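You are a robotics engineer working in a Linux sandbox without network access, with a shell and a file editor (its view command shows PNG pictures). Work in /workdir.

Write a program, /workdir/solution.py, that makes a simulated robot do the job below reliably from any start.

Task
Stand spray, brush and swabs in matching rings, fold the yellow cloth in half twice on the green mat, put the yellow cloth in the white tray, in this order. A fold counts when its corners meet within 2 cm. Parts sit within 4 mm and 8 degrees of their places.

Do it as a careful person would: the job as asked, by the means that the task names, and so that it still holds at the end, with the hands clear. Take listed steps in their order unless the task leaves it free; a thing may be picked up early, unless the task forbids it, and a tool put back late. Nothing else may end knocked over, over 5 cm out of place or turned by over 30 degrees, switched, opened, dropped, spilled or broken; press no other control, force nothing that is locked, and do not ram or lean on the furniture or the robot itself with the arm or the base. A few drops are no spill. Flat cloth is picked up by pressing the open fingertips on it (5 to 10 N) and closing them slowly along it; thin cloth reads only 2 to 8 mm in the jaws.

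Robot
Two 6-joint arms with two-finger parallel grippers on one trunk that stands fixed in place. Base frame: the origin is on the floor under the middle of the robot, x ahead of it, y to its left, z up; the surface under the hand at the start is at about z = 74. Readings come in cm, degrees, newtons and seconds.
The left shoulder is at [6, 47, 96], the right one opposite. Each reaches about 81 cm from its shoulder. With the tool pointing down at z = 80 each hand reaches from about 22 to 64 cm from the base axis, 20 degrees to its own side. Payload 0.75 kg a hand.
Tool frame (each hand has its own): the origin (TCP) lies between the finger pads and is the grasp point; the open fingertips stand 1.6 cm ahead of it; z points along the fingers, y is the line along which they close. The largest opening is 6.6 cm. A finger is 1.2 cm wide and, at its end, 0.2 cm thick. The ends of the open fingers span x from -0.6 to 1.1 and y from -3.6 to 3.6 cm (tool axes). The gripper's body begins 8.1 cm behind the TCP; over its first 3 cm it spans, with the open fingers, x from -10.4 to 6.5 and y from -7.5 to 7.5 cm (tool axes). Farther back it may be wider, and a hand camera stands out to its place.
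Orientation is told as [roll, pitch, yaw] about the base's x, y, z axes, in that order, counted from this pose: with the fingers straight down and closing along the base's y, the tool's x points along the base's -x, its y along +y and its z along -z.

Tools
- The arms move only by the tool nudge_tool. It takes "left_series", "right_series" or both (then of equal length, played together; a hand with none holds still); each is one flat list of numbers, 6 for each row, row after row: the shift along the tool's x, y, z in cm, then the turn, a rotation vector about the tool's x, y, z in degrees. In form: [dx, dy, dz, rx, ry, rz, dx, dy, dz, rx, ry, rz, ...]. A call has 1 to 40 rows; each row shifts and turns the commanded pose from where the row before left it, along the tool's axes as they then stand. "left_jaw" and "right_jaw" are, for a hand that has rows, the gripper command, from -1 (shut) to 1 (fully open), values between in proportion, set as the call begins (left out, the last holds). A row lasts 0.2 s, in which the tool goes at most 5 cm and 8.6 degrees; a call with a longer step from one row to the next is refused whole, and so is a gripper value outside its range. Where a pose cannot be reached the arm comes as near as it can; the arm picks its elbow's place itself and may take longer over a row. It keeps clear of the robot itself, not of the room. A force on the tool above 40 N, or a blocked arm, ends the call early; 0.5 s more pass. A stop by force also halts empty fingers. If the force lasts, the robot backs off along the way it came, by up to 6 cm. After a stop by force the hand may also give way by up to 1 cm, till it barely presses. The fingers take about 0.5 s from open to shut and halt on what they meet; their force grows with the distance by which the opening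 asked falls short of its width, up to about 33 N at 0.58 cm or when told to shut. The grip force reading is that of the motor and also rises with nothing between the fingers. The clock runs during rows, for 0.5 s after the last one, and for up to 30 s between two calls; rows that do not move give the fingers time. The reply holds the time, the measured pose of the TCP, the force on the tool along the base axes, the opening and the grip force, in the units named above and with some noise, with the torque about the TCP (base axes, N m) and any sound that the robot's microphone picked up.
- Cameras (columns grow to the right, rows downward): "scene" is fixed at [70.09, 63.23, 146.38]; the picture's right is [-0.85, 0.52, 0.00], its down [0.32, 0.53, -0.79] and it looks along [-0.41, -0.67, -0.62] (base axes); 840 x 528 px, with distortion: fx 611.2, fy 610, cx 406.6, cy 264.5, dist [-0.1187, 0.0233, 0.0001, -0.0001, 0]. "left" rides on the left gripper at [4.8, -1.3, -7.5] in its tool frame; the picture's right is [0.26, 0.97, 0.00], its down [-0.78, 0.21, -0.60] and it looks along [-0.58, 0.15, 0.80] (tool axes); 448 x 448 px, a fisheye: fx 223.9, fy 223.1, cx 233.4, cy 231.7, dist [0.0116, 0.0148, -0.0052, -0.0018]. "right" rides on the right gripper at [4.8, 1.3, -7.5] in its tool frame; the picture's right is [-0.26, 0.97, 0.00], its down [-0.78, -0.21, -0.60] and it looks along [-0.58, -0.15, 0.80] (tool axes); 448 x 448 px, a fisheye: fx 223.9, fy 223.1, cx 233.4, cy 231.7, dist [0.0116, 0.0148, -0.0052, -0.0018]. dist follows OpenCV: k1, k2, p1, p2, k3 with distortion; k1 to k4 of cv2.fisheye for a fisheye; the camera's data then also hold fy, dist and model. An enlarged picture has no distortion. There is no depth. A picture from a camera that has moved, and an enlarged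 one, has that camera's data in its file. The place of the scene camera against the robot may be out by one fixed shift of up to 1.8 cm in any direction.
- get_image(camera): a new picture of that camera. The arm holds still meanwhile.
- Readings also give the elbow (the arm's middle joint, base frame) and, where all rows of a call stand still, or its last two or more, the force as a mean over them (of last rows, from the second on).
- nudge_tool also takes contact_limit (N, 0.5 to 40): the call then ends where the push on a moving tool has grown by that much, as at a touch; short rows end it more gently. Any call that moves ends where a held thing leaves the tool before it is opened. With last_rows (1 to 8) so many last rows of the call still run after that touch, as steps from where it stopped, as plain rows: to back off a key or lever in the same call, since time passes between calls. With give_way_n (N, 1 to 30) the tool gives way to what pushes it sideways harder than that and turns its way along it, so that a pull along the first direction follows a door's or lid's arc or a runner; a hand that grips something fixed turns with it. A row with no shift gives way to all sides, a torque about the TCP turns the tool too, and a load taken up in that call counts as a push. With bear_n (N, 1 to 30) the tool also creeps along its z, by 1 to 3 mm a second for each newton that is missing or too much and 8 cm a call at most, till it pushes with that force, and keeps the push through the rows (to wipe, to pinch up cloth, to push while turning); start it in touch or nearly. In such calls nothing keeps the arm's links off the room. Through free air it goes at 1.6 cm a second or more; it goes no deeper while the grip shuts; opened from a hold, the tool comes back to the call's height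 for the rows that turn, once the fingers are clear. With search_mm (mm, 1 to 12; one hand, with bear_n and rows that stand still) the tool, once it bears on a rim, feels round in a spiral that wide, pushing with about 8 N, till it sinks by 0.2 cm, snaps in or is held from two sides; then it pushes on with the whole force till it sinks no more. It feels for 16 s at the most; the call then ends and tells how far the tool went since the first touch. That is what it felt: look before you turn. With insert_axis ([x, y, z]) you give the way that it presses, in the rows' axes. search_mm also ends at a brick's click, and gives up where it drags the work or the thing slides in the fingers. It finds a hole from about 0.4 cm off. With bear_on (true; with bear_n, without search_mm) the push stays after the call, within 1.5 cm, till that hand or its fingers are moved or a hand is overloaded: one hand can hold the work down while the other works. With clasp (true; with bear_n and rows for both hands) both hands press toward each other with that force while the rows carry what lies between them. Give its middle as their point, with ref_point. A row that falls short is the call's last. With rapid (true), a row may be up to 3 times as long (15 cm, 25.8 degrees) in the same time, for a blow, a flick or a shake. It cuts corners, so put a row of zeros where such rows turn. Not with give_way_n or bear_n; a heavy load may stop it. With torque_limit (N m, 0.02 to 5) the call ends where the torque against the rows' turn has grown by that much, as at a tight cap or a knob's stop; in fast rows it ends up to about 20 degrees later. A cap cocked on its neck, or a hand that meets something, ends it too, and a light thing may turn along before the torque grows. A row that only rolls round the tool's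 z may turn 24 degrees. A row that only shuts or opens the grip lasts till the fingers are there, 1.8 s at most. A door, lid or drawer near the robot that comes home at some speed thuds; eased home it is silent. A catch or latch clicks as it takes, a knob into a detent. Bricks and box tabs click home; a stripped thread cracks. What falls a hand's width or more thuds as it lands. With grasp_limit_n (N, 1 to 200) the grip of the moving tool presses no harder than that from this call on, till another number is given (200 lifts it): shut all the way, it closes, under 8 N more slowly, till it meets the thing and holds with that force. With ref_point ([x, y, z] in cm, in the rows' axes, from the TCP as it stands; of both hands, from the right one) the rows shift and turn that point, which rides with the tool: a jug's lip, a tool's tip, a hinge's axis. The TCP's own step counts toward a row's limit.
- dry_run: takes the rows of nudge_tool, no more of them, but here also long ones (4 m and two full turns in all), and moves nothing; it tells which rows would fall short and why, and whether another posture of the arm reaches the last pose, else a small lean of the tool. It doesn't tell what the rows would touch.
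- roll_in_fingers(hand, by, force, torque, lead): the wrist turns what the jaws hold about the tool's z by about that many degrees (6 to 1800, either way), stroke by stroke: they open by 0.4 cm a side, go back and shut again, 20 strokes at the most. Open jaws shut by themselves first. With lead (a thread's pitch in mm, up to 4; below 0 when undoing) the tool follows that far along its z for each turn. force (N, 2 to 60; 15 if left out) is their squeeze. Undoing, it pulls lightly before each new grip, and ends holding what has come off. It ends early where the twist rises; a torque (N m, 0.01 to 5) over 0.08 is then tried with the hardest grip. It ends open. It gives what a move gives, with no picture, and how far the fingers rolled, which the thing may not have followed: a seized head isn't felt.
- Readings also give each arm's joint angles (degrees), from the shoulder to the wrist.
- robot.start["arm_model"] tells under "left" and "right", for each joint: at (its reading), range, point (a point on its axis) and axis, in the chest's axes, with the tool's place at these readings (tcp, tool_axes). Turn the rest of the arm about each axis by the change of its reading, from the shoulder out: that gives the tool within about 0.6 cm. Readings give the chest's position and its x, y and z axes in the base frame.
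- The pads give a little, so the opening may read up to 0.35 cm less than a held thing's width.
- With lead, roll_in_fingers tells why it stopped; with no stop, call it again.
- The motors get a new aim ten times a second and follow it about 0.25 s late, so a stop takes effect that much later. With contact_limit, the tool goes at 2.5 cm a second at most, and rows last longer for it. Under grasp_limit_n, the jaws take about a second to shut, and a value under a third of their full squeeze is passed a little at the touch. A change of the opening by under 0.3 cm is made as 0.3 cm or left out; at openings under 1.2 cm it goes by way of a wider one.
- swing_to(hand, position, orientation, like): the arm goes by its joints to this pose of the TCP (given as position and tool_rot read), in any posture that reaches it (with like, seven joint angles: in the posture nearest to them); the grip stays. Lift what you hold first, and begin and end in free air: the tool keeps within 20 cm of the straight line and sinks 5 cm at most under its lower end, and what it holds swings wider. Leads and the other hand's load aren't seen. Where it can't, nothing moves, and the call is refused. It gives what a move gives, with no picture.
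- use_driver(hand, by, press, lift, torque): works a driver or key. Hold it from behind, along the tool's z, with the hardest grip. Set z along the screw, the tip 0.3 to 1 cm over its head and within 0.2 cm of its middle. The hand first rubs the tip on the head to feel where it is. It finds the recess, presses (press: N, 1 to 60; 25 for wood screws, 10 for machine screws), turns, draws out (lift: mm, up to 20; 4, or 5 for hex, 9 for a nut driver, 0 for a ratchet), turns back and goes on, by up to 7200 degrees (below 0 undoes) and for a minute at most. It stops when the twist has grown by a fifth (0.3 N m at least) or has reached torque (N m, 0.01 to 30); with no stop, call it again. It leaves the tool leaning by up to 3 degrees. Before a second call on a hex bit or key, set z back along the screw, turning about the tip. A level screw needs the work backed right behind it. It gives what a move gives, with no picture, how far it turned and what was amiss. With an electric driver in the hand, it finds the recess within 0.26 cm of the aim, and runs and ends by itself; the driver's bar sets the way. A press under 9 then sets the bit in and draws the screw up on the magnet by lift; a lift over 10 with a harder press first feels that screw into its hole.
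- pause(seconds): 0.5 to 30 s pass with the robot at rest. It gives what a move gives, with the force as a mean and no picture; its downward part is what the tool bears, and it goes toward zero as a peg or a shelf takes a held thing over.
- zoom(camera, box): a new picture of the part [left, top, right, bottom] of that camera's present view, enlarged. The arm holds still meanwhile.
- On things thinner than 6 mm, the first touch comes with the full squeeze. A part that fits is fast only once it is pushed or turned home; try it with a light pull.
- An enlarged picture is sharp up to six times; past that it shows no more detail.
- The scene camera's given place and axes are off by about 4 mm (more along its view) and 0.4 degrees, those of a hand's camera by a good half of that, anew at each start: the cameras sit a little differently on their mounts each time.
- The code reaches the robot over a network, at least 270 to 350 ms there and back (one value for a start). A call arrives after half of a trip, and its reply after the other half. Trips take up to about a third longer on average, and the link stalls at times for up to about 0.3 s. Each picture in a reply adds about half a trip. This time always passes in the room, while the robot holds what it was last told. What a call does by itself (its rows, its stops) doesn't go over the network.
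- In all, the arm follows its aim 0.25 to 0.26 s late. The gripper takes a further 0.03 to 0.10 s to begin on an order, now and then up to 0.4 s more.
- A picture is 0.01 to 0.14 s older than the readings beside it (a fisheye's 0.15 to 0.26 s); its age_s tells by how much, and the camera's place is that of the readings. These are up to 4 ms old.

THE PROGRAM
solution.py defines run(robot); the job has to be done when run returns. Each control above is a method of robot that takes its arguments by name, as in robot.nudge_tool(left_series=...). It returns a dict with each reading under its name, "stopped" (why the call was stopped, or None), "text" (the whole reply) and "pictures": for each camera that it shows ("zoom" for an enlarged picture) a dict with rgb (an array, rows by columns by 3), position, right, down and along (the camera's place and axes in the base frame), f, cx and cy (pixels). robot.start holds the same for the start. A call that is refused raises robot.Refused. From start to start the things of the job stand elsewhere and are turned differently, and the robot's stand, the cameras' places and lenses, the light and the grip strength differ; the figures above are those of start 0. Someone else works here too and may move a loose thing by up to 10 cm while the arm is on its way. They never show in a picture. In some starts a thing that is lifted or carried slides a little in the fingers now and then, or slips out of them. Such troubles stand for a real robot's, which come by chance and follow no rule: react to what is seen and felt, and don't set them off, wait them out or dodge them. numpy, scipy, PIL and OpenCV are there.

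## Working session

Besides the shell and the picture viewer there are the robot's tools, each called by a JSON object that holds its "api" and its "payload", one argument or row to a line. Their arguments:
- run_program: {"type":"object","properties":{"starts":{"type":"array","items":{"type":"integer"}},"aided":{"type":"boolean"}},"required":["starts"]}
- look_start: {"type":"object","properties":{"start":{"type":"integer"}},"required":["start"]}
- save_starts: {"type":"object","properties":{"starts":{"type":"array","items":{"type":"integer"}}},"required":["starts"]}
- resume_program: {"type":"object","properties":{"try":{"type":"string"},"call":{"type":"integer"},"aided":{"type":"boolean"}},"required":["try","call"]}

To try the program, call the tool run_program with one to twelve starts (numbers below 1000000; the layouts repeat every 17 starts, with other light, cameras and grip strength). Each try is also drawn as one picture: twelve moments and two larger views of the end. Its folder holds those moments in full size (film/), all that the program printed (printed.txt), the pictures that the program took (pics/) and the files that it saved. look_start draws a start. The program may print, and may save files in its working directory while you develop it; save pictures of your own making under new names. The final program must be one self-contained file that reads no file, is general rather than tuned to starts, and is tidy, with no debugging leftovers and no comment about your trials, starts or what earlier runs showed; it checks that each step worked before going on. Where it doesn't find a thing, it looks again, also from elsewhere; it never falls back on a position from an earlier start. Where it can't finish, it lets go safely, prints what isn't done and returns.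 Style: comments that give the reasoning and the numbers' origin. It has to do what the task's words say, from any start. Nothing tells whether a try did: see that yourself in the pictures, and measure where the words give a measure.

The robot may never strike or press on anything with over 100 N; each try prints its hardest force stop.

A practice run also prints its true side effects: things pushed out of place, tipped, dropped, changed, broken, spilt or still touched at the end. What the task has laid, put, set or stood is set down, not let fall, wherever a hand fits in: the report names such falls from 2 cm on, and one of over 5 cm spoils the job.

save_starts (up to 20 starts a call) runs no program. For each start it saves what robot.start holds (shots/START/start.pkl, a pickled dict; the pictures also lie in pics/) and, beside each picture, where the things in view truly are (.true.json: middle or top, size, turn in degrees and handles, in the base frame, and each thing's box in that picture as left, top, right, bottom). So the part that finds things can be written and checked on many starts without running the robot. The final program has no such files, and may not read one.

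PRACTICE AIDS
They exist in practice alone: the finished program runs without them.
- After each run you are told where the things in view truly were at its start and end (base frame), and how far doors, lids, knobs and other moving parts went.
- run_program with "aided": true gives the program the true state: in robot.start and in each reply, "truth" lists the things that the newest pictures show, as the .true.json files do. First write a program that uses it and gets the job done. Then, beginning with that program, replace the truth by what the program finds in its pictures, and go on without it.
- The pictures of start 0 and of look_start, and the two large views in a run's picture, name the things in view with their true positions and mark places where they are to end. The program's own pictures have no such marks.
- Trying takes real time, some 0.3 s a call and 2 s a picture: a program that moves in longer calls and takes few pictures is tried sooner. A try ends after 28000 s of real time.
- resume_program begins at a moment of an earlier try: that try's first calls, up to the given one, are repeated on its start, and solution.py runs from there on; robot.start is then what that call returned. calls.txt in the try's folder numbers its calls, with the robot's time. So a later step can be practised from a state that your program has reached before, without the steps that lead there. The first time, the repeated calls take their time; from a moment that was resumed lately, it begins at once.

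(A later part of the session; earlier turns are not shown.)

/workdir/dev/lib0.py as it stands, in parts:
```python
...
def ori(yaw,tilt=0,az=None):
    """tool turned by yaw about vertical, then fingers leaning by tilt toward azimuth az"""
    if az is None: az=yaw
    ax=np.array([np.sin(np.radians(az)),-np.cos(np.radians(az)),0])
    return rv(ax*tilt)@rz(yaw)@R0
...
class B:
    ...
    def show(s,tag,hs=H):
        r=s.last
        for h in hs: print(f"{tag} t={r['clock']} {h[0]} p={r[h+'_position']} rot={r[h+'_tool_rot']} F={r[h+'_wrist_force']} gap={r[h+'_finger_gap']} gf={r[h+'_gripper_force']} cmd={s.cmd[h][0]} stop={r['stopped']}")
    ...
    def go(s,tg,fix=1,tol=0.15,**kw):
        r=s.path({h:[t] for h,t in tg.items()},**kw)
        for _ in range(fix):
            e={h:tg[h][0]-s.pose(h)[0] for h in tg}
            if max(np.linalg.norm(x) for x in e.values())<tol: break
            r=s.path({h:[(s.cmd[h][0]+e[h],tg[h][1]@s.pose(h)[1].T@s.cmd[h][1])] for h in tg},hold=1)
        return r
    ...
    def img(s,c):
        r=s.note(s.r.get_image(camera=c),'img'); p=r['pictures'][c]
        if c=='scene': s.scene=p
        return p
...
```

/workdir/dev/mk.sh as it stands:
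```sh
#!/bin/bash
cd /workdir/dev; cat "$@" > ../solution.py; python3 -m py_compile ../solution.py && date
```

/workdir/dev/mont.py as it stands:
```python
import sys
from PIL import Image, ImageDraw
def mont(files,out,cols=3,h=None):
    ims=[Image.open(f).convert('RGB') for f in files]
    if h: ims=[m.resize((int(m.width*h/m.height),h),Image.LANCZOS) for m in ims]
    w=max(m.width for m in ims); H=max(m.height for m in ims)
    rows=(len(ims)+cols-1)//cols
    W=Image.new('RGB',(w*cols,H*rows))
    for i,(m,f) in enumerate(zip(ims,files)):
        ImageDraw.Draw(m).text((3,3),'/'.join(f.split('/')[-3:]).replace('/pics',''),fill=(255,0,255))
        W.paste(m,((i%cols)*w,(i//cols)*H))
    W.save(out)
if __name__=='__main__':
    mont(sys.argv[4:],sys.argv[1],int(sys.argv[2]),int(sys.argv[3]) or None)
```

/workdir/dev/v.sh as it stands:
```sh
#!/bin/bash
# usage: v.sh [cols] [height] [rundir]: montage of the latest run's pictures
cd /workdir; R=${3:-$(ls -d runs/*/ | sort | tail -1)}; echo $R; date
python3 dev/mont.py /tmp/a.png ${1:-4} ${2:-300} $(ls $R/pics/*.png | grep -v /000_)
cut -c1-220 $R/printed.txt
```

{"api": "run_program", "payload": {
  "starts": [0],
  "aided": true
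}}

```text
start 0: the program ran to its end; ended at 62 s after 38 calls; force stops 0; side effects: none; picture: runs/004_start0/film.png
truly, at the start (base frame, cm): screen spray middle [61.4, -45.0, 79.6], turned 40.0 degrees; dust brush middle [69.0, -16.5, 78.2], turned 88.0 degrees; swab tube middle [67.9, -31.0, 78.0], turned -88.0 degrees; yellow cloth middle [46.0, 7.0, 74.3], its own corners [[27.6, 22.0, 74.3], [31.1, -10.2, 74.3], [63.3, -7.4, 74.3], [59.8, 24.8, 74.3]], 100% lying open; green mat top [47.3, 8.0, 74.2], turned 90.0 degrees; white tray top [39.1, -25.0, 74.4], turned 90.0 degrees; battery cell middle [34.8, -43.0, 75.5], turned -90.0 degrees; battery cell middle [38.8, -43.0, 75.5], turned 90.0 degrees; white tray middle [41.8, -25.0, 75.7], turned -90.0 degrees; battery cell middle [42.8, -43.0, 75.5], turned 90.0 degrees; battery cell middle [46.8, -43.0, 75.5], turned -90.0 degrees; cell rest middle [44.8, -43.0, 74.5], turned -90.0 degrees; battery cell middle [50.8, -43.0, 75.5], turned -90.0 degrees; battery cell middle [54.8, -43.0, 75.5], turned 90.0 degrees; lower battery shell middle [44.8, -64.0, 74.6], turned -90.0 degrees
truly, at the end (base frame, cm): screen spray middle [61.4, -45.0, 79.6], turned 40.0 degrees; dust brush middle [69.0, -16.5, 78.2], turned 88.0 degrees; swab tube middle [67.9, -31.0, 78.0], turned -88.0 degrees; yellow cloth middle [44.0, 5.6, 74.8], its own corners [[27.4, 18.9, 74.3], [33.6, -9.1, 74.3], [59.9, -8.7, 74.3], [55.4, 23.3, 74.3]], 81% lying open; green mat top [47.3, 8.0, 74.2], turned 90.0 degrees; white tray top [39.1, -25.0, 74.4], turned 90.0 degrees; white tray middle [41.8, -25.0, 75.7], turned -90.0 degrees; battery cell middle [38.8, -43.0, 75.5], turned 90.0 degrees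; battery cell middle [42.8, -43.0, 75.5], turned 90.0 degrees; cell rest middle [44.8, -43.0, 74.5], turned -90.0 degrees; battery cell middle [34.8, -43.0, 75.5], turned -90.0 degrees; battery cell middle [46.8, -43.0, 75.5], turned -90.0 degrees; battery cell middle [50.8, -43.0, 75.5], turned -90.0 degrees; battery cell middle [54.8, -43.0, 75.5], turned 90.0 degrees; port board middle [48.8, 58.8, 75.6], turned -90.0 degrees; loudspeaker middle [54.7, 58.8, 75.7], turned -90.0 degrees
=[40.83, -5.61, 76.14] rot=[-0.6, 0.5, 4.8] F=[-4.3, -5.7, 1.1] gap=6.57 gf=0.0 cmd=[41.1  -5.34 78.65] stop=None
bear t=35.0 l p=[38.07, 18.52, 76.13] rot=[-0.4, 0.1, 4.3] F=[-5.4, 4.3, 6.9] gap=6.52 gf=0.0 cmd=[38.24 18.7  78.16] stop=None
bear t=35.0 r p=[40.98, -5.43, 75.94] rot=[-0.2, 0.2, 5.1] F=[-6.3, -8.2, 7.9] gap=6.54 gf=0.0 cmd=[41.1  -5.34 78.65] stop=None
step t=36.6 l p=[38.14, 18.41, 76.07] rot=[-0.6, -0.1, 4.7] F=[-7.2, 6.0, 14.9] gap=5.43 gf=0.1 cmd=[38.24 18.7  78.16] stop=None
step t=36.6 r p=[41.07, -5.18, 75.89] rot=[0.2, -0.3, 5.1] F=[-3.4, -3.7, 9.6] gap=5.49 gf=0.1 cmd=[41.1  -5.34 78.65] stop=None
step t=38.1 l p=[38.17, 18.16, 76.08] rot=[-0.9, -0.2, 4.7] F=[-4.9, 4.2, 6.9] gap=4.52 gf=0.1 cmd=[38.24 18.7  78.16] stop=None
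step t=38.1 r p=[41.05, -5.02, 75.89] rot=[0.5, -0.4, 5.0] F=[-3.0, -1.9, 8.8] gap=4.52 gf=1.2 cmd=[41.1  -5.34 78.65] stop=None
step t=40.4 l p=[38.19, 18.12, 76.03] rot=[-1.0, -0.3, 4.9] F=[-4.5, 1.7, 12.6] gap=3.5 gf=0.1 cmd=[38.24 18.7  78.16] stop=None
step t=40.4 r p=[41.05, -4.97, 75.89] rot=[0.4, -0.5, 4.5] F=[-2.5, -0.5, 7.8] gap=3.36 gf=2.1 cmd=[41.1  -5.34 78.65] stop=None
step t=41.8 l p=[38.24, 17.93, 76.03] rot=[-1.4, -0.5, 4.7] F=[-3.9, -0.8, 10.2] gap=2.51 gf=0.7 cmd=[38.24 18.7  78.16] stop=None
step t=41.8 r p=[41.03, -4.95, 75.91] rot=[0.6, -0.5, 4.6] F=[-3.7, -2.4, 7.1] gap=2.45 gf=3.7 cmd=[41.1  -5.34 78.65] stop=None
step t=43.8 l p=[38.26, 17.89, 76.03] rot=[-1.5, -0.6, 5.1] F=[-1.6, -3.0, 8.1] gap=1.41 gf=4.2 cmd=[38.24 18.7  78.16] stop=None
step t=43.8 r p=[41.01, -4.9, 75.91] rot=[0.6, -0.6, 4.7] F=[-1.9, 1.7, 7.9] gap=1.61 gf=6.3 cmd=[41.1  -5.34 78.65] stop=None
step t=49.8 l p=[38.31, 17.68, 76.04] rot=[-1.8, -1.0, 4.9] F=[-0.4, -3.4, 8.9] gap=0.59 gf=5.9 cmd=[38.24 18.7  78.16] stop=None
step t=49.8 r p=[40.95, -4.55, 75.92] rot=[1.3, -0.6, 4.6] F=[-2.2, 2.3, 10.2] gap=0.34 gf=7.6 cmd=[41.1  -5.34 78.65] stop=None
 cloth [[27.6, 17.2, 77.3], [31.3, -8.0, 74.3], [61.6, -8.4, 74.3], [56.8, 23.5, 74.3]] open 0.86 top 77.6
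lift t=52.8 l p=[37.65, 17.79, 80.4] rot=[-0.8, 0.2, 4.6] F=[1.3, -10.0, -3.2] gap=0.61 gf=6.5 cmd=[38.24 18.7  84.16] stop=None
lift t=52.8 r p=[39.74, -4.59, 79.29] rot=[-0.1, 1.3, 5.3] F=[-2.3, 9.7, -2.2] gap=0.3 gf=7.1 cmd=[41.1  -5.34 84.65] stop=None
 cloth [[27.9, 18.5, 74.3], [32.9, -9.0, 74.3], [59.8, -8.7, 74.3], [55.4, 23.3, 74.3]] open 0.81 top 80.4
 cloth [[27.4, 18.9, 74.3], [33.6, -9.1, 74.3], [59.9, -8.7, 74.3], [55.4, 23.3, 74.3]] open 0.81 top 79.0
```

```bash
cd /workdir; dev/v.sh >/dev/null
```

```text
(no output)
```

View /tmp/a.png

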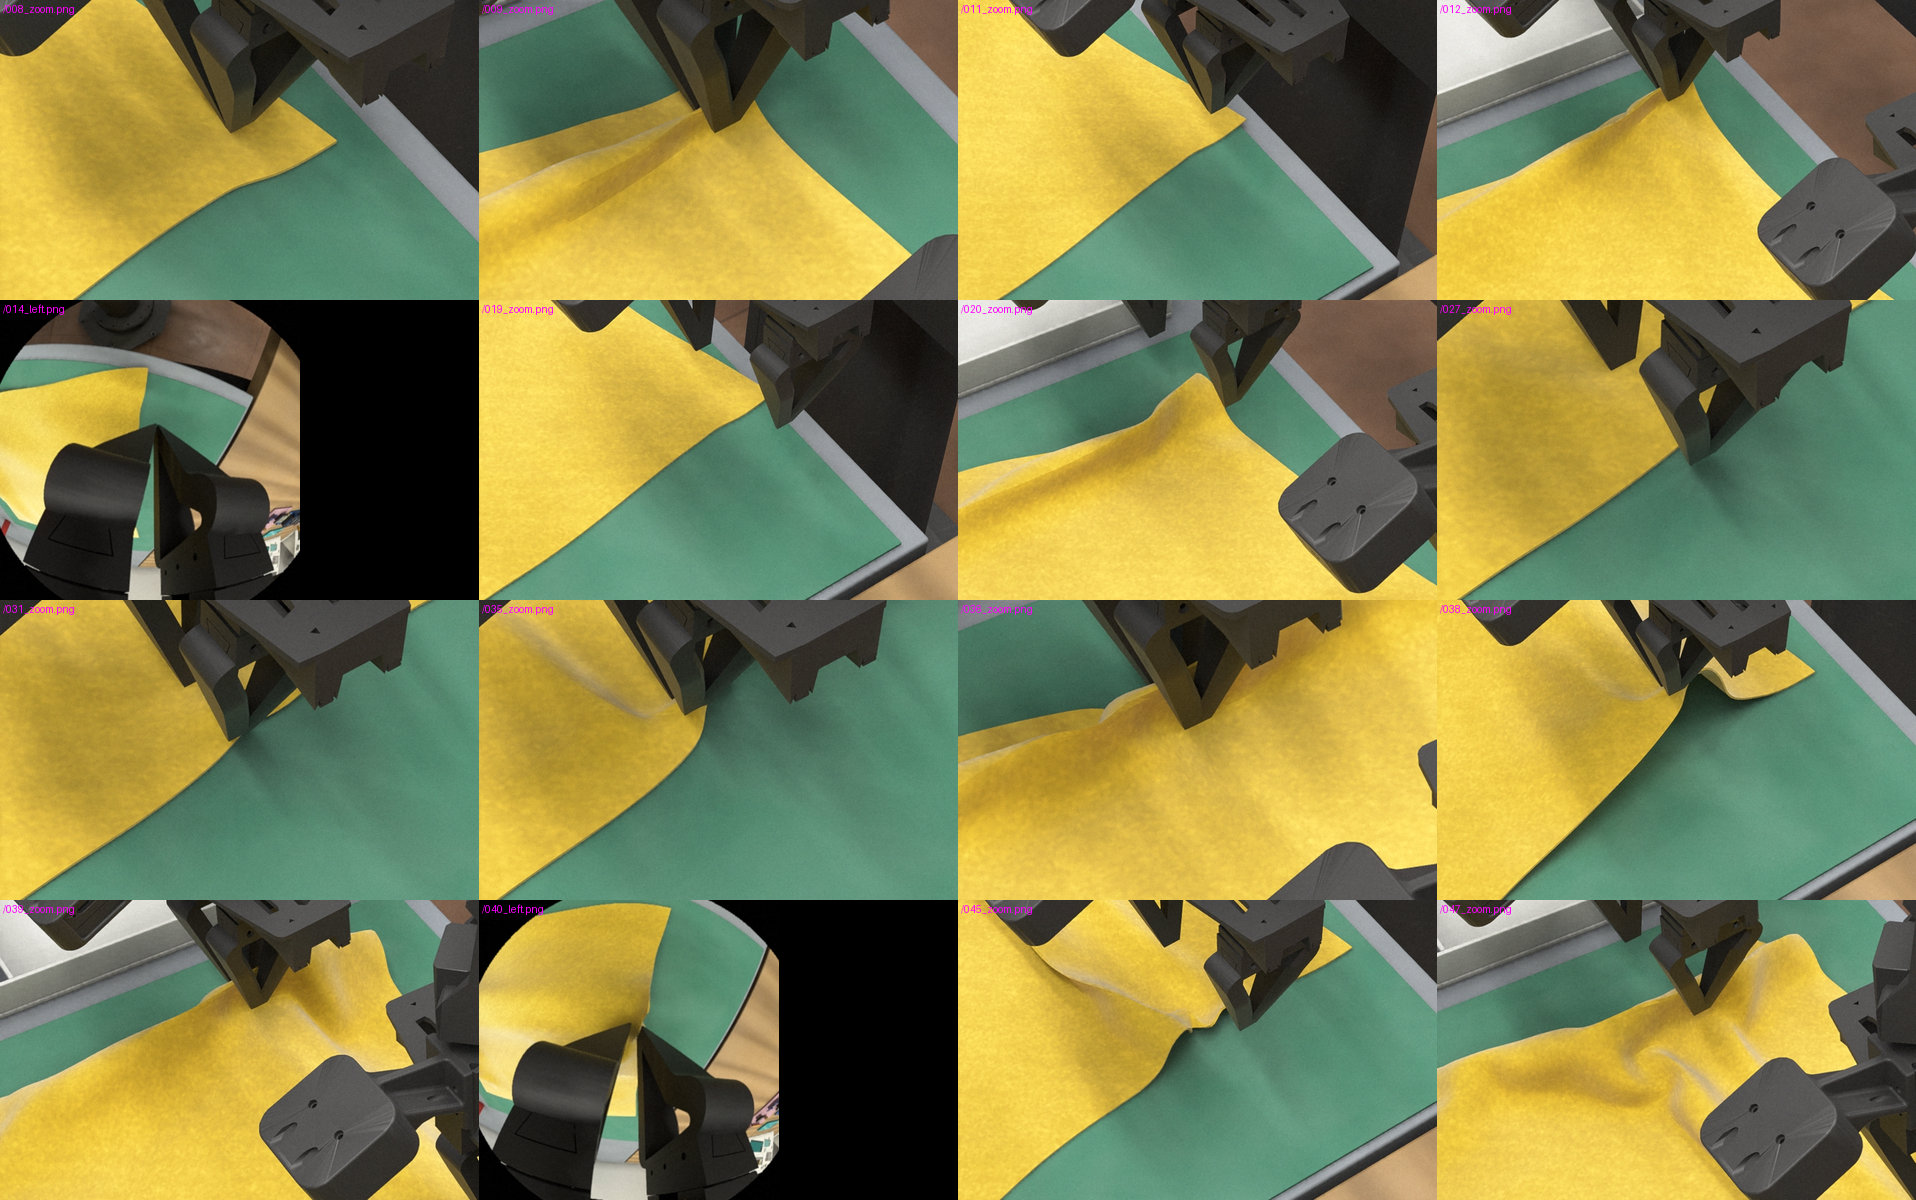

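```bash
cd /workdir; cat > dev/e3.py <<'E'
up=np.array([0,0,1.])
def exp(b):
    y=b.truth['green mat_top']['top'][1]
    L=[((32,18,92),0,0,0),((32,18,80),0,0,0),((32,18,80),-45,0,0),((45,18,84),0,0,0),((58,20,80),-45,20,-45),((58,20,80),0,20,-20),((35,16,80),0,45,0),((32,18,80),0,0,0)]
    R=[((32,-8,92),0,0,0),((32,-8,80),0,0,0),((32,-8,80),45,0,0),((45,-8,84),0,0,0),((61,-6,80),45,35,45),((61,-6,80),10,35,20),((35,-8,80),0,45,0),((32,-8,80),0,0,0)]
    for l,r in zip(L,R):
        b.go({h:(np.array(q[0],float)+[0,y-8,0],ori(*q[1:])) for h,q in (('left',l),('right',r))},fix=0,hold=2,step=4); b.show('at')
        b.img('left'); b.img('right')
    b.img('scene')
E
dev/mk.sh lib0.py e3.py
```

```text
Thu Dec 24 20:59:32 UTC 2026
```

{"api": "run_program", "payload": {
  "starts": [0,17,3,10],
  "aided": true
}}

```text
start 0: the program ran to its end; ended at 29 s after 25 calls; force stops 0; side effects: none; picture: runs/005_start0/film.png
truly, at the start (base frame, cm): screen spray middle [61.4, -45.0, 79.6], turned 40.0 degrees; dust brush middle [69.0, -16.5, 78.2], turned 88.0 degrees; swab tube middle [67.9, -31.0, 78.0], turned -88.0 degrees; yellow cloth middle [46.0, 7.0, 74.3], its own corners [[27.6, 22.0, 74.3], [31.1, -10.2, 74.3], [63.3, -7.4, 74.3], [59.8, 24.8, 74.3]], 100% lying open; green mat top [47.3, 8.0, 74.2], turned 90.0 degrees; white tray top [39.1, -25.0, 74.4], turned 90.0 degrees; battery cell middle [34.8, -43.0, 75.5], turned -90.0 degrees; battery cell middle [38.8, -43.0, 75.5], turned 90.0 degrees; white tray middle [41.8, -25.0, 75.7], turned -90.0 degrees; battery cell middle [42.8, -43.0, 75.5], turned 90.0 degrees; battery cell middle [46.8, -43.0, 75.5], turned -90.0 degrees; cell rest middle [44.8, -43.0, 74.5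], turned -90.0 degrees; battery cell middle [50.8, -43.0, 75.5], turned -90.0 degrees; battery cell middle [54.8, -43.0, 75.5], turned 90.0 degrees; lower battery shell middle [44.8, -64.0, 74.6], turned -90.0 degrees
truly, at the end (base frame, cm): screen spray middle [61.4, -45.0, 79.6], turned 40.0 degrees; dust brush middle [69.0, -16.5, 78.2], turned 88.0 degrees; swab tube middle [67.9, -31.0, 78.0], turned -88.0 degrees; yellow cloth middle [46.0, 7.0, 74.3], its own corners [[27.6, 22.0, 74.3], [31.1, -10.2, 74.3], [63.3, -7.4, 74.3], [59.8, 24.8, 74.3]], 100% lying open; green mat top [47.3, 8.0, 74.2], turned 90.0 degrees; white tray top [39.1, -25.0, 74.4], turned 90.0 degrees; white tray middle [41.8, -25.0, 75.7], turned -90.0 degrees; battery cell middle [34.8, -43.0, 75.5], turned -90.0 degrees; battery cell middle [38.8, -43.0, 75.5], turned 90.0 degrees; battery cell middle [42.8, -43.0, 75.5], turned 90.0 degrees; cell rest middle [44.8, -43.0, 74.5], turned -90.0 degrees; battery cell middle [46.8, -43.0, 75.5], turned -90.0 degrees; battery cell middle [50.8, -43.0, 75.5], turned -90.0 degrees; battery cell middle [54.8, -43.0, 75.5], turned 90.0 degrees
at t=2.5 l p=[32.05, 17.99, 91.53] rot=[0.5, 0.8, -0.2] F=[3.7, -4.2, -0.1] gap=6.59 gf=0.2 cmd=[32. 18. 92.] stop=None
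at t=2.5 r p=[31.95, -8.3, 92.02] rot=[-0.3, 0.1, 0.2] F=[-3.7, -6.1, -1.4] gap=6.59 gf=0.1 cmd=[32. -8. 92.] stop=None
at t=5.3 l p=[32.31, 17.66, 80.96] rot=[-0.9, -0.5, -0.1] F=[1.2, -0.2, 2.2] gap=6.59 gf=0.0 cmd=[32. 18. 80.] stop=None
at t=5.3 r p=[32.24, -7.88, 80.56] rot=[0.1, -0.3, 0.2] F=[1.0, 1.3, 1.3] gap=6.59 gf=0.0 cmd=[32. -8. 80.] stop=None
at t=8.9 l p=[32.17, 17.73, 80.66] rot=[-0.4, -1.0, -44.6] F=[0.4, 0.1, 1.0] gap=6.59 gf=0.1 cmd=[32. 18. 80.] stop=None
at t=8.9 r p=[32.26, -7.97, 80.36] rot=[-0.2, -0.4, 45.0] F=[-1.0, -1.3, 2.1] gap=6.59 gf=0.1 cmd=[32. -8. 80.] stop=None
at t=12.5 l p=[44.78, 17.85, 84.42] rot=[-0.7, 0.1, -0.1] F=[-5.8, 3.1, 0.2] gap=6.59 gf=0.1 cmd=[45. 18. 84.] stop=None
at t=12.5 r p=[44.96, -8.04, 84.12] rot=[-0.3, 0.0, 0.4] F=[-7.6, -6.7, -0.7] gap=6.59 gf=0.1 cmd=[45. -8. 84.] stop=None
at t=16.5 l p=[57.75, 19.82, 80.26] rot=[-0.6, -20.1, -44.8] F=[-4.1, 1.2, 2.3] gap=6.59 gf=0.1 cmd=[58. 20. 80.] stop=None
at t=16.5 r p=[60.75, -6.06, 79.93] rot=[0.0, -34.1, 45.1] F=[-9.1, -5.4, 0.6] gap=6.59 gf=0.1 cmd=[61. -6. 80.] stop=None
at t=20.3 l p=[57.79, 19.95, 79.59] rot=[-8.0, -18.1, 1.4] F=[-2.8, 1.5, 0.2] gap=6.59 gf=0.0 cmd=[58. 20. 80.] stop=None
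at t=20.3 r p=[61.03, -6.15, 79.92] rot=[6.8, -34.4, 8.0] F=[-7.9, -7.6, 1.2] gap=6.59 gf=0.0 cmd=[61. -6. 80.] stop=None
at t=23.9 l p=[35.02, 16.21, 79.36] rot=[0.3, -44.5, 0.0] F=[1.9, -3.1, -2.7] gap=6.59 gf=0.1 cmd=[35. 16. 80.] stop=None
at t=23.9 r p=[35.26, -8.29, 78.82] rot=[-2.1, -44.5, 1.6] F=[2.7, 4.8, -5.2] gap=6.59 gf=0.1 cmd=[35. -8. 80.] stop=None
at t=27.5 l p=[31.85, 17.97, 80.4] rot=[-0.7, -0.4, 0.0] F=[-3.3, 3.2, 0.4] gap=6.59 gf=0.0 cmd=[32. 18. 80.] stop=None
at t=27.5 r p=[32.02, -8.19, 80.17] rot=[-0.1, -0.2, 0.4] F=[-4.2, -5.7, 0.6] gap=6.59 gf=0.0 cmd=[32. -8. 80.] stop=None

start 17: the program ran to its end; ended at 29 s after 25 calls; force stops 0; side effects: none; picture: runs/005_start17/film.png
truly, at the start (base frame, cm): screen spray middle [61.4, -45.0, 79.6], turned 40.0 degrees; dust brush middle [69.0, -16.5, 78.2], turned 88.0 degrees; swab tube middle [67.9, -31.0, 78.0], turned -88.0 degrees; yellow cloth middle [46.0, 7.0, 74.3], its own corners [[27.6, 22.0, 74.3], [31.1, -10.2, 74.3], [63.3, -7.4, 74.3], [59.8, 24.8, 74.3]], 100% lying open; green mat top [47.3, 8.0, 74.2], turned 90.0 degrees; white tray top [39.1, -25.0, 74.4], turned 90.0 degrees; battery cell middle [38.8, -43.0, 75.5], turned 90.0 degrees; battery cell middle [42.8, -43.0, 75.5], turned 90.0 degrees; battery cell middle [34.8, -43.0, 75.5], turned -90.0 degrees; battery cell middle [46.8, -43.0, 75.5], turned -90.0 degrees; cell rest middle [44.8, -43.0, 74.5], turned -90.0 degrees; battery cell middle [50.8, -43.0, 75.5], turned -90.0 degrees; battery cell middle [54.8, -43.0, 75.5], turned 90.0 degrees; white tray middle [41.8, -25.0, 75.7], turned -90.0 degrees; lower battery shell middle [44.8, -64.0, 74.6], turned -90.0 degrees; upper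 battery shell middle [56.3, -64.0, 74.7], turned -90.0 degrees
truly, at the end (base frame, cm): screen spray middle [61.4, -45.0, 79.6], turned 40.0 degrees; dust brush middle [69.0, -16.5, 78.2], turned 88.0 degrees; swab tube middle [67.9, -31.0, 78.0], turned -88.0 degrees; yellow cloth middle [46.0, 7.0, 74.3], its own corners [[27.6, 22.0, 74.3], [31.1, -10.2, 74.3], [63.3, -7.4, 74.3], [59.8, 24.8, 74.3]], 100% lying open; green mat top [47.3, 8.0, 74.2], turned 90.0 degrees; white tray middle [41.8, -25.0, 75.7], turned -90.0 degrees; battery cell middle [34.8, -43.0, 75.5], turned -90.0 degrees; battery cell middle [38.8, -43.0, 75.5], turned 90.0 degrees; battery cell middle [42.8, -43.0, 75.5], turned 90.0 degrees; cell rest middle [44.8, -43.0, 74.5], turned -90.0 degrees; battery cell middle [46.8, -43.0, 75.5], turned -90.0 degrees; battery cell middle [50.8, -43.0, 75.5], turned -90.0 degrees; battery cell middle [54.8, -43.0, 75.5], turned 90.0 degrees
at t=2.9 l p=[31.83, 18.0, 91.35] rot=[0.5, 1.0, 0.0] F=[3.6, -4.9, -0.5] gap=6.6 gf=0.0 cmd=[32. 18. 92.] stop=None
at t=2.9 r p=[31.96, -8.55, 91.83] rot=[-0.9, -0.1, 0.0] F=[-2.6, -5.8, -1.6] gap=6.6 gf=0.1 cmd=[32. -8. 92.] stop=None
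at t=5.7 l p=[32.1, 17.59, 80.71] rot=[-0.9, -0.3, 0.1] F=[0.4, -1.0, 2.0] gap=6.6 gf=0.0 cmd=[32. 18. 80.] stop=None
at t=5.7 r p=[32.34, -7.96, 80.36] rot=[-0.1, -0.7, 0.1] F=[1.7, 1.7, 2.1] gap=6.6 gf=0.0 cmd=[32. -8. 80.] stop=None
at t=9.3 l p=[32.06, 17.63, 80.56] rot=[-0.4, -0.7, -45.1] F=[-1.5, 0.6, 0.7] gap=6.6 gf=0.1 cmd=[32. 18. 80.] stop=None
at t=9.3 r p=[32.32, -8.06, 80.19] rot=[-0.7, -0.4, 44.9] F=[0.4, -0.6, 0.9] gap=6.6 gf=0.1 cmd=[32. -8. 80.] stop=None
at t=12.9 l p=[44.82, 17.8, 84.29] rot=[-0.6, 0.2, -0.2] F=[-5.8, 2.9, -0.4] gap=6.6 gf=0.1 cmd=[45. 18. 84.] stop=None
at t=12.9 r p=[44.91, -8.14, 83.95] rot=[-0.4, -0.4, 0.2] F=[-6.1, -4.9, 0.1] gap=6.6 gf=0.1 cmd=[45. -8. 84.] stop=None
at t=16.9 l p=[57.71, 19.74, 80.28] rot=[-0.8, -20.0, -45.0] F=[-5.9, 2.8, 1.2] gap=6.6 gf=0.1 cmd=[58. 20. 80.] stop=None
at t=16.9 r p=[60.99, -6.13, 79.91] rot=[-0.5, -34.4, 45.3] F=[-6.0, -4.3, 2.3] gap=6.6 gf=0.0 cmd=[61. -6. 80.] stop=None
at t=20.5 l p=[57.83, 19.94, 79.62] rot=[-7.9, -18.3, 1.4] F=[-0.5, 0.9, 0.2] gap=6.6 gf=0.1 cmd=[58. 20. 80.] stop=None
at t=20.5 r p=[61.16, -6.31, 79.96] rot=[6.3, -34.3, 8.3] F=[-8.7, -7.2, 1.5] gap=6.6 gf=0.0 cmd=[61. -6. 80.] stop=None
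at t=24.1 l p=[34.94, 15.99, 79.36] rot=[0.7, -44.5, -0.6] F=[3.0, -2.6, -3.0] gap=6.6 gf=0.1 cmd=[35. 16. 80.] stop=None
at t=24.1 r p=[35.13, -8.38, 78.77] rot=[-2.6, -44.7, 2.0] F=[2.7, 4.7, -3.6] gap=6.6 gf=0.2 cmd=[35. -8. 80.] stop=None
at t=27.6 l p=[31.82, 17.88, 80.36] rot=[-0.6, -0.2, 0.0] F=[-3.2, 3.3, 0.5] gap=6.6 gf=0.0 cmd=[32. 18. 80.] stop=None
at t=27.6 r p=[32.08, -8.22, 79.99] rot=[-0.5, -0.7, 0.0] F=[-3.8, -5.1, 1.2] gap=6.6 gf=0.0 cmd=[32. -8. 80.] stop=None

start 3: the program ran to its end; ended at 30 s after 25 calls; force stops 0; side effects: none; picture: runs/005_start3/film.png
truly, at the start (base frame, cm): screen spray middle [63.0, -22.0, 79.6], turned 85.0 degrees; dust brush middle [58.3, -20.8, 78.2], turned 3.0 degrees; swab tube middle [67.3, -28.1, 78.0], turned 127.0 degrees; yellow cloth middle [45.0, 7.6, 74.3], its own corners [[26.7, 22.7, 74.3], [30.0, -9.4, 74.3], [62.2, -6.9, 74.3], [58.9, 25.3, 74.3]], 100% lying open; green mat top [47.3, 8.0, 74.2], turned 90.0 degrees; white tray top [39.1, -25.0, 74.4], turned 90.0 degrees; minus contact middle [35.6, -83.1, 75.5], turned -90.0 degrees; bridge contact middle [42.2, -83.1, 75.5], turned -90.0 degrees; contact rest middle [44.8, -85.5, 74.5], turned -90.0 degrees; lower battery shell middle [44.8, -64.0, 74.6], turned -90.0 degrees; upper battery shell middle [56.3, -64.0, 74.7], turned -90.0 degrees
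truly, at the end (base frame, cm): screen spray middle [63.0, -22.0, 79.6], turned 85.0 degrees; dust brush middle [58.3, -20.8, 78.2], turned 3.0 degrees; swab tube middle [67.3, -28.1, 78.0], turned 127.0 degrees; yellow cloth middle [45.0, 7.6, 74.3], its own corners [[26.7, 22.7, 74.3], [30.0, -9.4, 74.3], [62.2, -6.9, 74.3], [58.9, 25.3, 74.3]], 100% lying open; green mat top [47.3, 8.0, 74.2], turned 90.0 degrees; white tray top [39.1, -25.0, 74.4], turned 90.0 degrees; white tray middle [41.8, -25.0, 75.7], turned -90.0 degrees; battery cell middle [34.8, -43.0, 75.5], turned -90.0 degrees; battery cell middle [38.8, -43.0, 75.5], turned 90.0 degrees; battery cell middle [42.8, -43.0, 75.5], turned 90.0 degrees; cell rest middle [44.8, -43.0, 74.5], turned -90.0 degrees; battery cell middle [46.8, -43.0, 75.5], turned -90.0 degrees; battery cell middle [50.8, -43.0, 75.5], turned -90.0 degrees; battery cell middle [54.8, -43.0, 75.5], turned 90.0 degrees; port board middle [48.8, 58.8, 75.6], turned -90.0 degrees
at t=4.7 l p=[31.93, 17.83, 91.32] rot=[0.7, 1.0, -0.1] F=[4.0, -5.0, -0.3] gap=6.6 gf=0.1 cmd=[32. 18. 92.] stop=None
at t=4.7 r p=[31.95, -8.49, 91.26] rot=[-1.5, -0.1, 0.0] F=[-1.3, -3.0, 1.0] gap=6.6 gf=0.1 cmd=[32. -8. 92.] stop=None
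at t=7.4 l p=[32.2, 17.63, 80.84] rot=[-0.8, -0.5, 0.0] F=[1.6, -0.7, 1.7] gap=6.6 gf=0.0 cmd=[32. 18. 80.] stop=None
at t=7.4 r p=[32.2, -8.4, 79.6] rot=[-1.0, -0.5, 0.1] F=[0.8, 0.3, 1.1] gap=6.6 gf=0.1 cmd=[32. -8. 80.] stop=None
at t=10.9 l p=[32.09, 17.81, 80.54] rot=[-0.1, -0.7, -44.7] F=[-0.8, 0.2, 2.0] gap=6.6 gf=0.1 cmd=[32. 18. 80.] stop=None
at t=10.9 r p=[32.13, -8.65, 79.24] rot=[-1.2, 0.8, 44.8] F=[-1.1, -2.9, 1.4] gap=6.6 gf=0.0 cmd=[32. -8. 80.] stop=None
at t=14.4 l p=[44.76, 17.82, 84.4] rot=[-0.4, -0.1, -0.4] F=[-5.8, 2.9, -0.1] gap=6.6 gf=0.1 cmd=[45. 18. 84.] stop=None
at t=14.4 r p=[45.01, -8.54, 83.15] rot=[-1.6, 0.0, 0.4] F=[-6.5, -5.8, -1.0] gap=6.6 gf=0.1 cmd=[45. -8. 84.] stop=None
at t=18.3 l p=[57.63, 19.72, 80.36] rot=[-0.4, -19.9, -45.0] F=[-6.2, 3.0, 2.1] gap=6.6 gf=0.1 cmd=[58. 20. 80.] stop=None
at t=18.3 r p=[60.77, -6.6, 78.94] rot=[-0.9, -33.5, 45.5] F=[-6.9, -4.5, 1.5] gap=6.6 gf=0.1 cmd=[61. -6. 80.] stop=None
at t=21.8 l p=[57.72, 20.08, 79.68] rot=[-7.5, -18.0, 1.3] F=[-2.8, 1.6, -0.9] gap=6.6 gf=0.1 cmd=[58. 20. 80.] stop=None
at t=21.8 r p=[61.06, -6.76, 78.98] rot=[5.3, -33.9, 8.7] F=[-6.6, -5.1, 2.8] gap=6.6 gf=0.1 cmd=[61. -6. 80.] stop=None
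at t=25.4 l p=[35.06, 16.08, 79.3] rot=[1.0, -44.6, -0.7] F=[1.5, -0.7, -3.6] gap=6.6 gf=0.0 cmd=[35. 16. 80.] stop=None
at t=25.4 r p=[35.13, -9.05, 77.62] rot=[-3.9, -44.3, 2.7] F=[1.5, 3.4, -4.0] gap=6.6 gf=0.0 cmd=[35. -8. 80.] stop=None
at t=28.9 l p=[31.76, 17.98, 80.27] rot=[-0.5, -0.3, 0.1] F=[-3.2, 1.8, -0.2] gap=6.6 gf=0.0 cmd=[32. 18. 80.] stop=None
at t=28.9 r p=[32.01, -8.64, 79.31] rot=[-1.2, -0.3, -0.1] F=[-2.4, -4.2, 1.3] gap=6.6 gf=0.0 cmd=[32. -8. 80.] stop=None

start 10: the program ran to its end; ended at 32 s after 25 calls; force stops 0; side effects: none; picture: runs/005_start10/film.png
truly, at the start (base frame, cm): screen spray middle [68.1, -14.7, 79.6], turned 152.0 degrees; dust brush middle [72.3, -28.3, 78.2], turned -13.0 degrees; swab tube middle [62.2, -30.9, 78.0], turned -96.0 degrees; yellow cloth middle [45.4, 7.4, 74.3], its own corners [[27.6, 23.0, 74.3], [29.9, -9.2, 74.3], [62.2, -7.5, 74.3], [59.8, 24.7, 74.3]], 100% lying open; green mat top [47.3, 8.0, 74.2], turned 90.0 degrees; white tray top [39.1, -25.0, 74.4], turned 90.0 degrees; minus contact middle [35.6, -83.1, 75.5], turned -90.0 degrees; bridge contact middle [42.2, -83.1, 75.5], turned -90.0 degrees; contact rest middle [44.8, -85.5, 74.5], turned -90.0 degrees; lower battery shell middle [44.8, -64.0, 74.6], turned -90.0 degrees; white tray middle [41.8, -25.0, 75.7], turned -90.0 degrees
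truly, at the end (base frame, cm): screen spray middle [68.1, -14.7, 79.6], turned 152.0 degrees; dust brush middle [72.3, -28.3, 78.2], turned -13.0 degrees; swab tube middle [62.2, -30.9, 78.0], turned -96.0 degrees; yellow cloth middle [45.4, 7.4, 74.3], its own corners [[27.6, 23.0, 74.3], [29.9, -9.2, 74.3], [62.2, -7.5, 74.3], [59.8, 24.7, 74.3]], 100% lying open; green mat top [47.3, 8.0, 74.2], turned 90.0 degrees; white tray top [39.1, -25.0, 74.4], turned 90.0 degrees; white tray middle [41.8, -25.0, 75.7], turned -90.0 degrees; battery cell middle [34.8, -43.0, 75.5], turned -90.0 degrees; battery cell middle [38.8, -43.0, 75.5], turned 90.0 degrees; battery cell middle [42.8, -43.0, 75.5], turned 90.0 degrees; cell rest middle [44.8, -43.0, 74.5], turned -90.0 degrees; battery cell middle [46.8, -43.0, 75.5], turned -90.0 degrees; battery cell middle [50.8, -43.0, 75.5], turned -90.0 degrees; battery cell middle [54.8, -43.0, 75.5], turned 90.0 degrees; port board middle [48.8, 58.8, 75.6], turned -90.0 degrees
at t=4.7 l p=[32.02, 17.92, 91.38] rot=[0.9, 0.8, -0.1] F=[3.3, -3.9, -0.8] gap=6.61 gf=0.0 cmd=[32. 18. 92.] stop=None
at t=4.7 r p=[32.07, -8.54, 91.12] rot=[-1.4, 0.1, -0.1] F=[-4.1, -5.4, -1.1] gap=6.61 gf=0.0 cmd=[32. -8. 92.] stop=None
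at t=7.6 l p=[32.4, 17.65, 80.92] rot=[-0.6, -0.5, -0.1] F=[-0.3, -1.4, 2.4] gap=6.61 gf=0.1 cmd=[32. 18. 80.] stop=None
at t=7.6 r p=[32.17, -8.47, 79.53] rot=[-1.0, -0.3, 0.0] F=[1.7, 2.1, 1.3] gap=6.61 gf=0.1 cmd=[32. -8. 80.] stop=None
at t=11.3 l p=[32.21, 17.76, 80.56] rot=[-0.2, -0.8, -45.1] F=[0.2, -0.6, 0.8] gap=6.61 gf=0.1 cmd=[32. 18. 80.] stop=None
at t=11.3 r p=[32.1, -8.52, 79.32] rot=[-0.9, 0.8, 44.8] F=[-0.9, -0.6, 0.4] gap=6.61 gf=0.1 cmd=[32. -8. 80.] stop=None
at t=15.0 l p=[45.0, 18.04, 84.39] rot=[-0.5, -0.3, -0.4] F=[-5.3, 3.8, 0.8] gap=6.61 gf=0.1 cmd=[45. 18. 84.] stop=None
at t=15.0 r p=[44.75, -8.5, 82.97] rot=[-1.5, 0.2, 0.3] F=[-7.0, -7.2, -0.4] gap=6.61 gf=0.1 cmd=[45. -8. 84.] stop=None
at t=19.1 l p=[57.65, 19.88, 80.37] rot=[-0.7, -19.8, -44.8] F=[-4.3, 2.5, 1.8] gap=6.61 gf=0.1 cmd=[58. 20. 80.] stop=None
at t=19.1 r p=[60.63, -6.6, 78.72] rot=[-0.6, -33.3, 45.1] F=[-8.2, -5.8, 2.6] gap=6.61 gf=0.1 cmd=[61. -6. 80.] stop=None
at t=22.8 l p=[57.88, 20.15, 79.82] rot=[-7.5, -18.2, 1.6] F=[-5.6, 3.0, 0.2] gap=6.61 gf=0.1 cmd=[58. 20. 80.] stop=None
at t=22.8 r p=[60.94, -6.75, 78.79] rot=[5.6, -33.8, 8.6] F=[-7.7, -7.8, 1.3] gap=6.61 gf=0.1 cmd=[61. -6. 80.] stop=None
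at t=26.4 l p=[34.94, 16.21, 79.28] rot=[0.7, -44.6, -0.3] F=[1.6, -3.2, -3.7] gap=6.61 gf=0.0 cmd=[35. 16. 80.] stop=None
at t=26.4 r p=[35.08, -8.84, 77.83] rot=[-3.5, -44.3, 2.6] F=[2.3, 5.1, -3.8] gap=6.61 gf=0.0 cmd=[35. -8. 80.] stop=None
at t=30.1 l p=[31.95, 17.99, 80.27] rot=[-0.5, -0.4, 0.1] F=[-2.3, 1.7, 0.8] gap=6.61 gf=0.0 cmd=[32. 18. 80.] stop=None
at t=30.1 r p=[31.95, -8.69, 79.23] rot=[-1.5, -0.1, -0.2] F=[-4.0, -5.6, 0.0] gap=6.61 gf=0.0 cmd=[32. -8. 80.] stop=None
```

```bash
cd /workdir; dev/v.sh 6 300 | head -3; ls -la --time-style=full-iso runs/*/printed.txt runs/*/solution.py
```

```text
runs/005_start3/
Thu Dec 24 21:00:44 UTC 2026
at t=4.7 l p=[31.93, 17.83, 91.32] rot=[0.7, 1.0, -0.1] F=[4.0, -5.0, -0.3] gap=6.6 gf=0.1 cmd=[32. 18. 92.] stop=None
-rw-r--r-- 1 agent agent 8620 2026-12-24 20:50:12.898276552 +0000 runs/002_start0/printed.txt
-rw-r--r-- 1 agent agent 1344 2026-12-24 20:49:57.119029290 +0000 runs/002_start0/solution.py
-rw-r--r-- 1 agent agent 3408 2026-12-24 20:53:47.098285587 +0000 runs/003_start0/printed.txt
-rw-r--r-- 1 agent agent 5744 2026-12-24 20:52:58.196862147 +0000 runs/003_start0/solution.py
-rw-r--r-- 1 agent agent 4353 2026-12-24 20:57:35.262295210 +0000 runs/004_start0/printed.txt
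-rw-r--r-- 1 agent agent 6114 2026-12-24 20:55:00.319978926 +0000 runs/004_start0/solution.py
-rw-r--r-- 1 agent agent 1942 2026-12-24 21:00:27.387220062 +0000 runs/005_start0/printed.txt
-rw-r--r-- 1 agent agent 5482 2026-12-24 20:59:56.071799124 +0000 runs/005_start0/solution.py
-rw-r--r-- 1 agent agent 1948 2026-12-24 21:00:34.152983972 +0000 runs/005_start10/printed.txt
-rw-r--r-- 1 agent agent 5482 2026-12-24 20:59:59.677917493 +0000 runs/005_start10/solution.py
-rw-r--r-- 1 agent agent 1928 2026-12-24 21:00:25.208700104 +0000 runs/005_start17/printed.txt
-rw-r--r-- 1 agent agent 5482 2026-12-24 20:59:54.388977640 +0000 runs/005_start17/solution.py
-rw-r--r-- 1 agent agent 1930 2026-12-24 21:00:29.947162363 +0000 runs/005_start3/printed.txt
-rw-r--r-- 1 agent agent 5482 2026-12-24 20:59:55.323362719 +0000 runs/005_start3/solution.py
```

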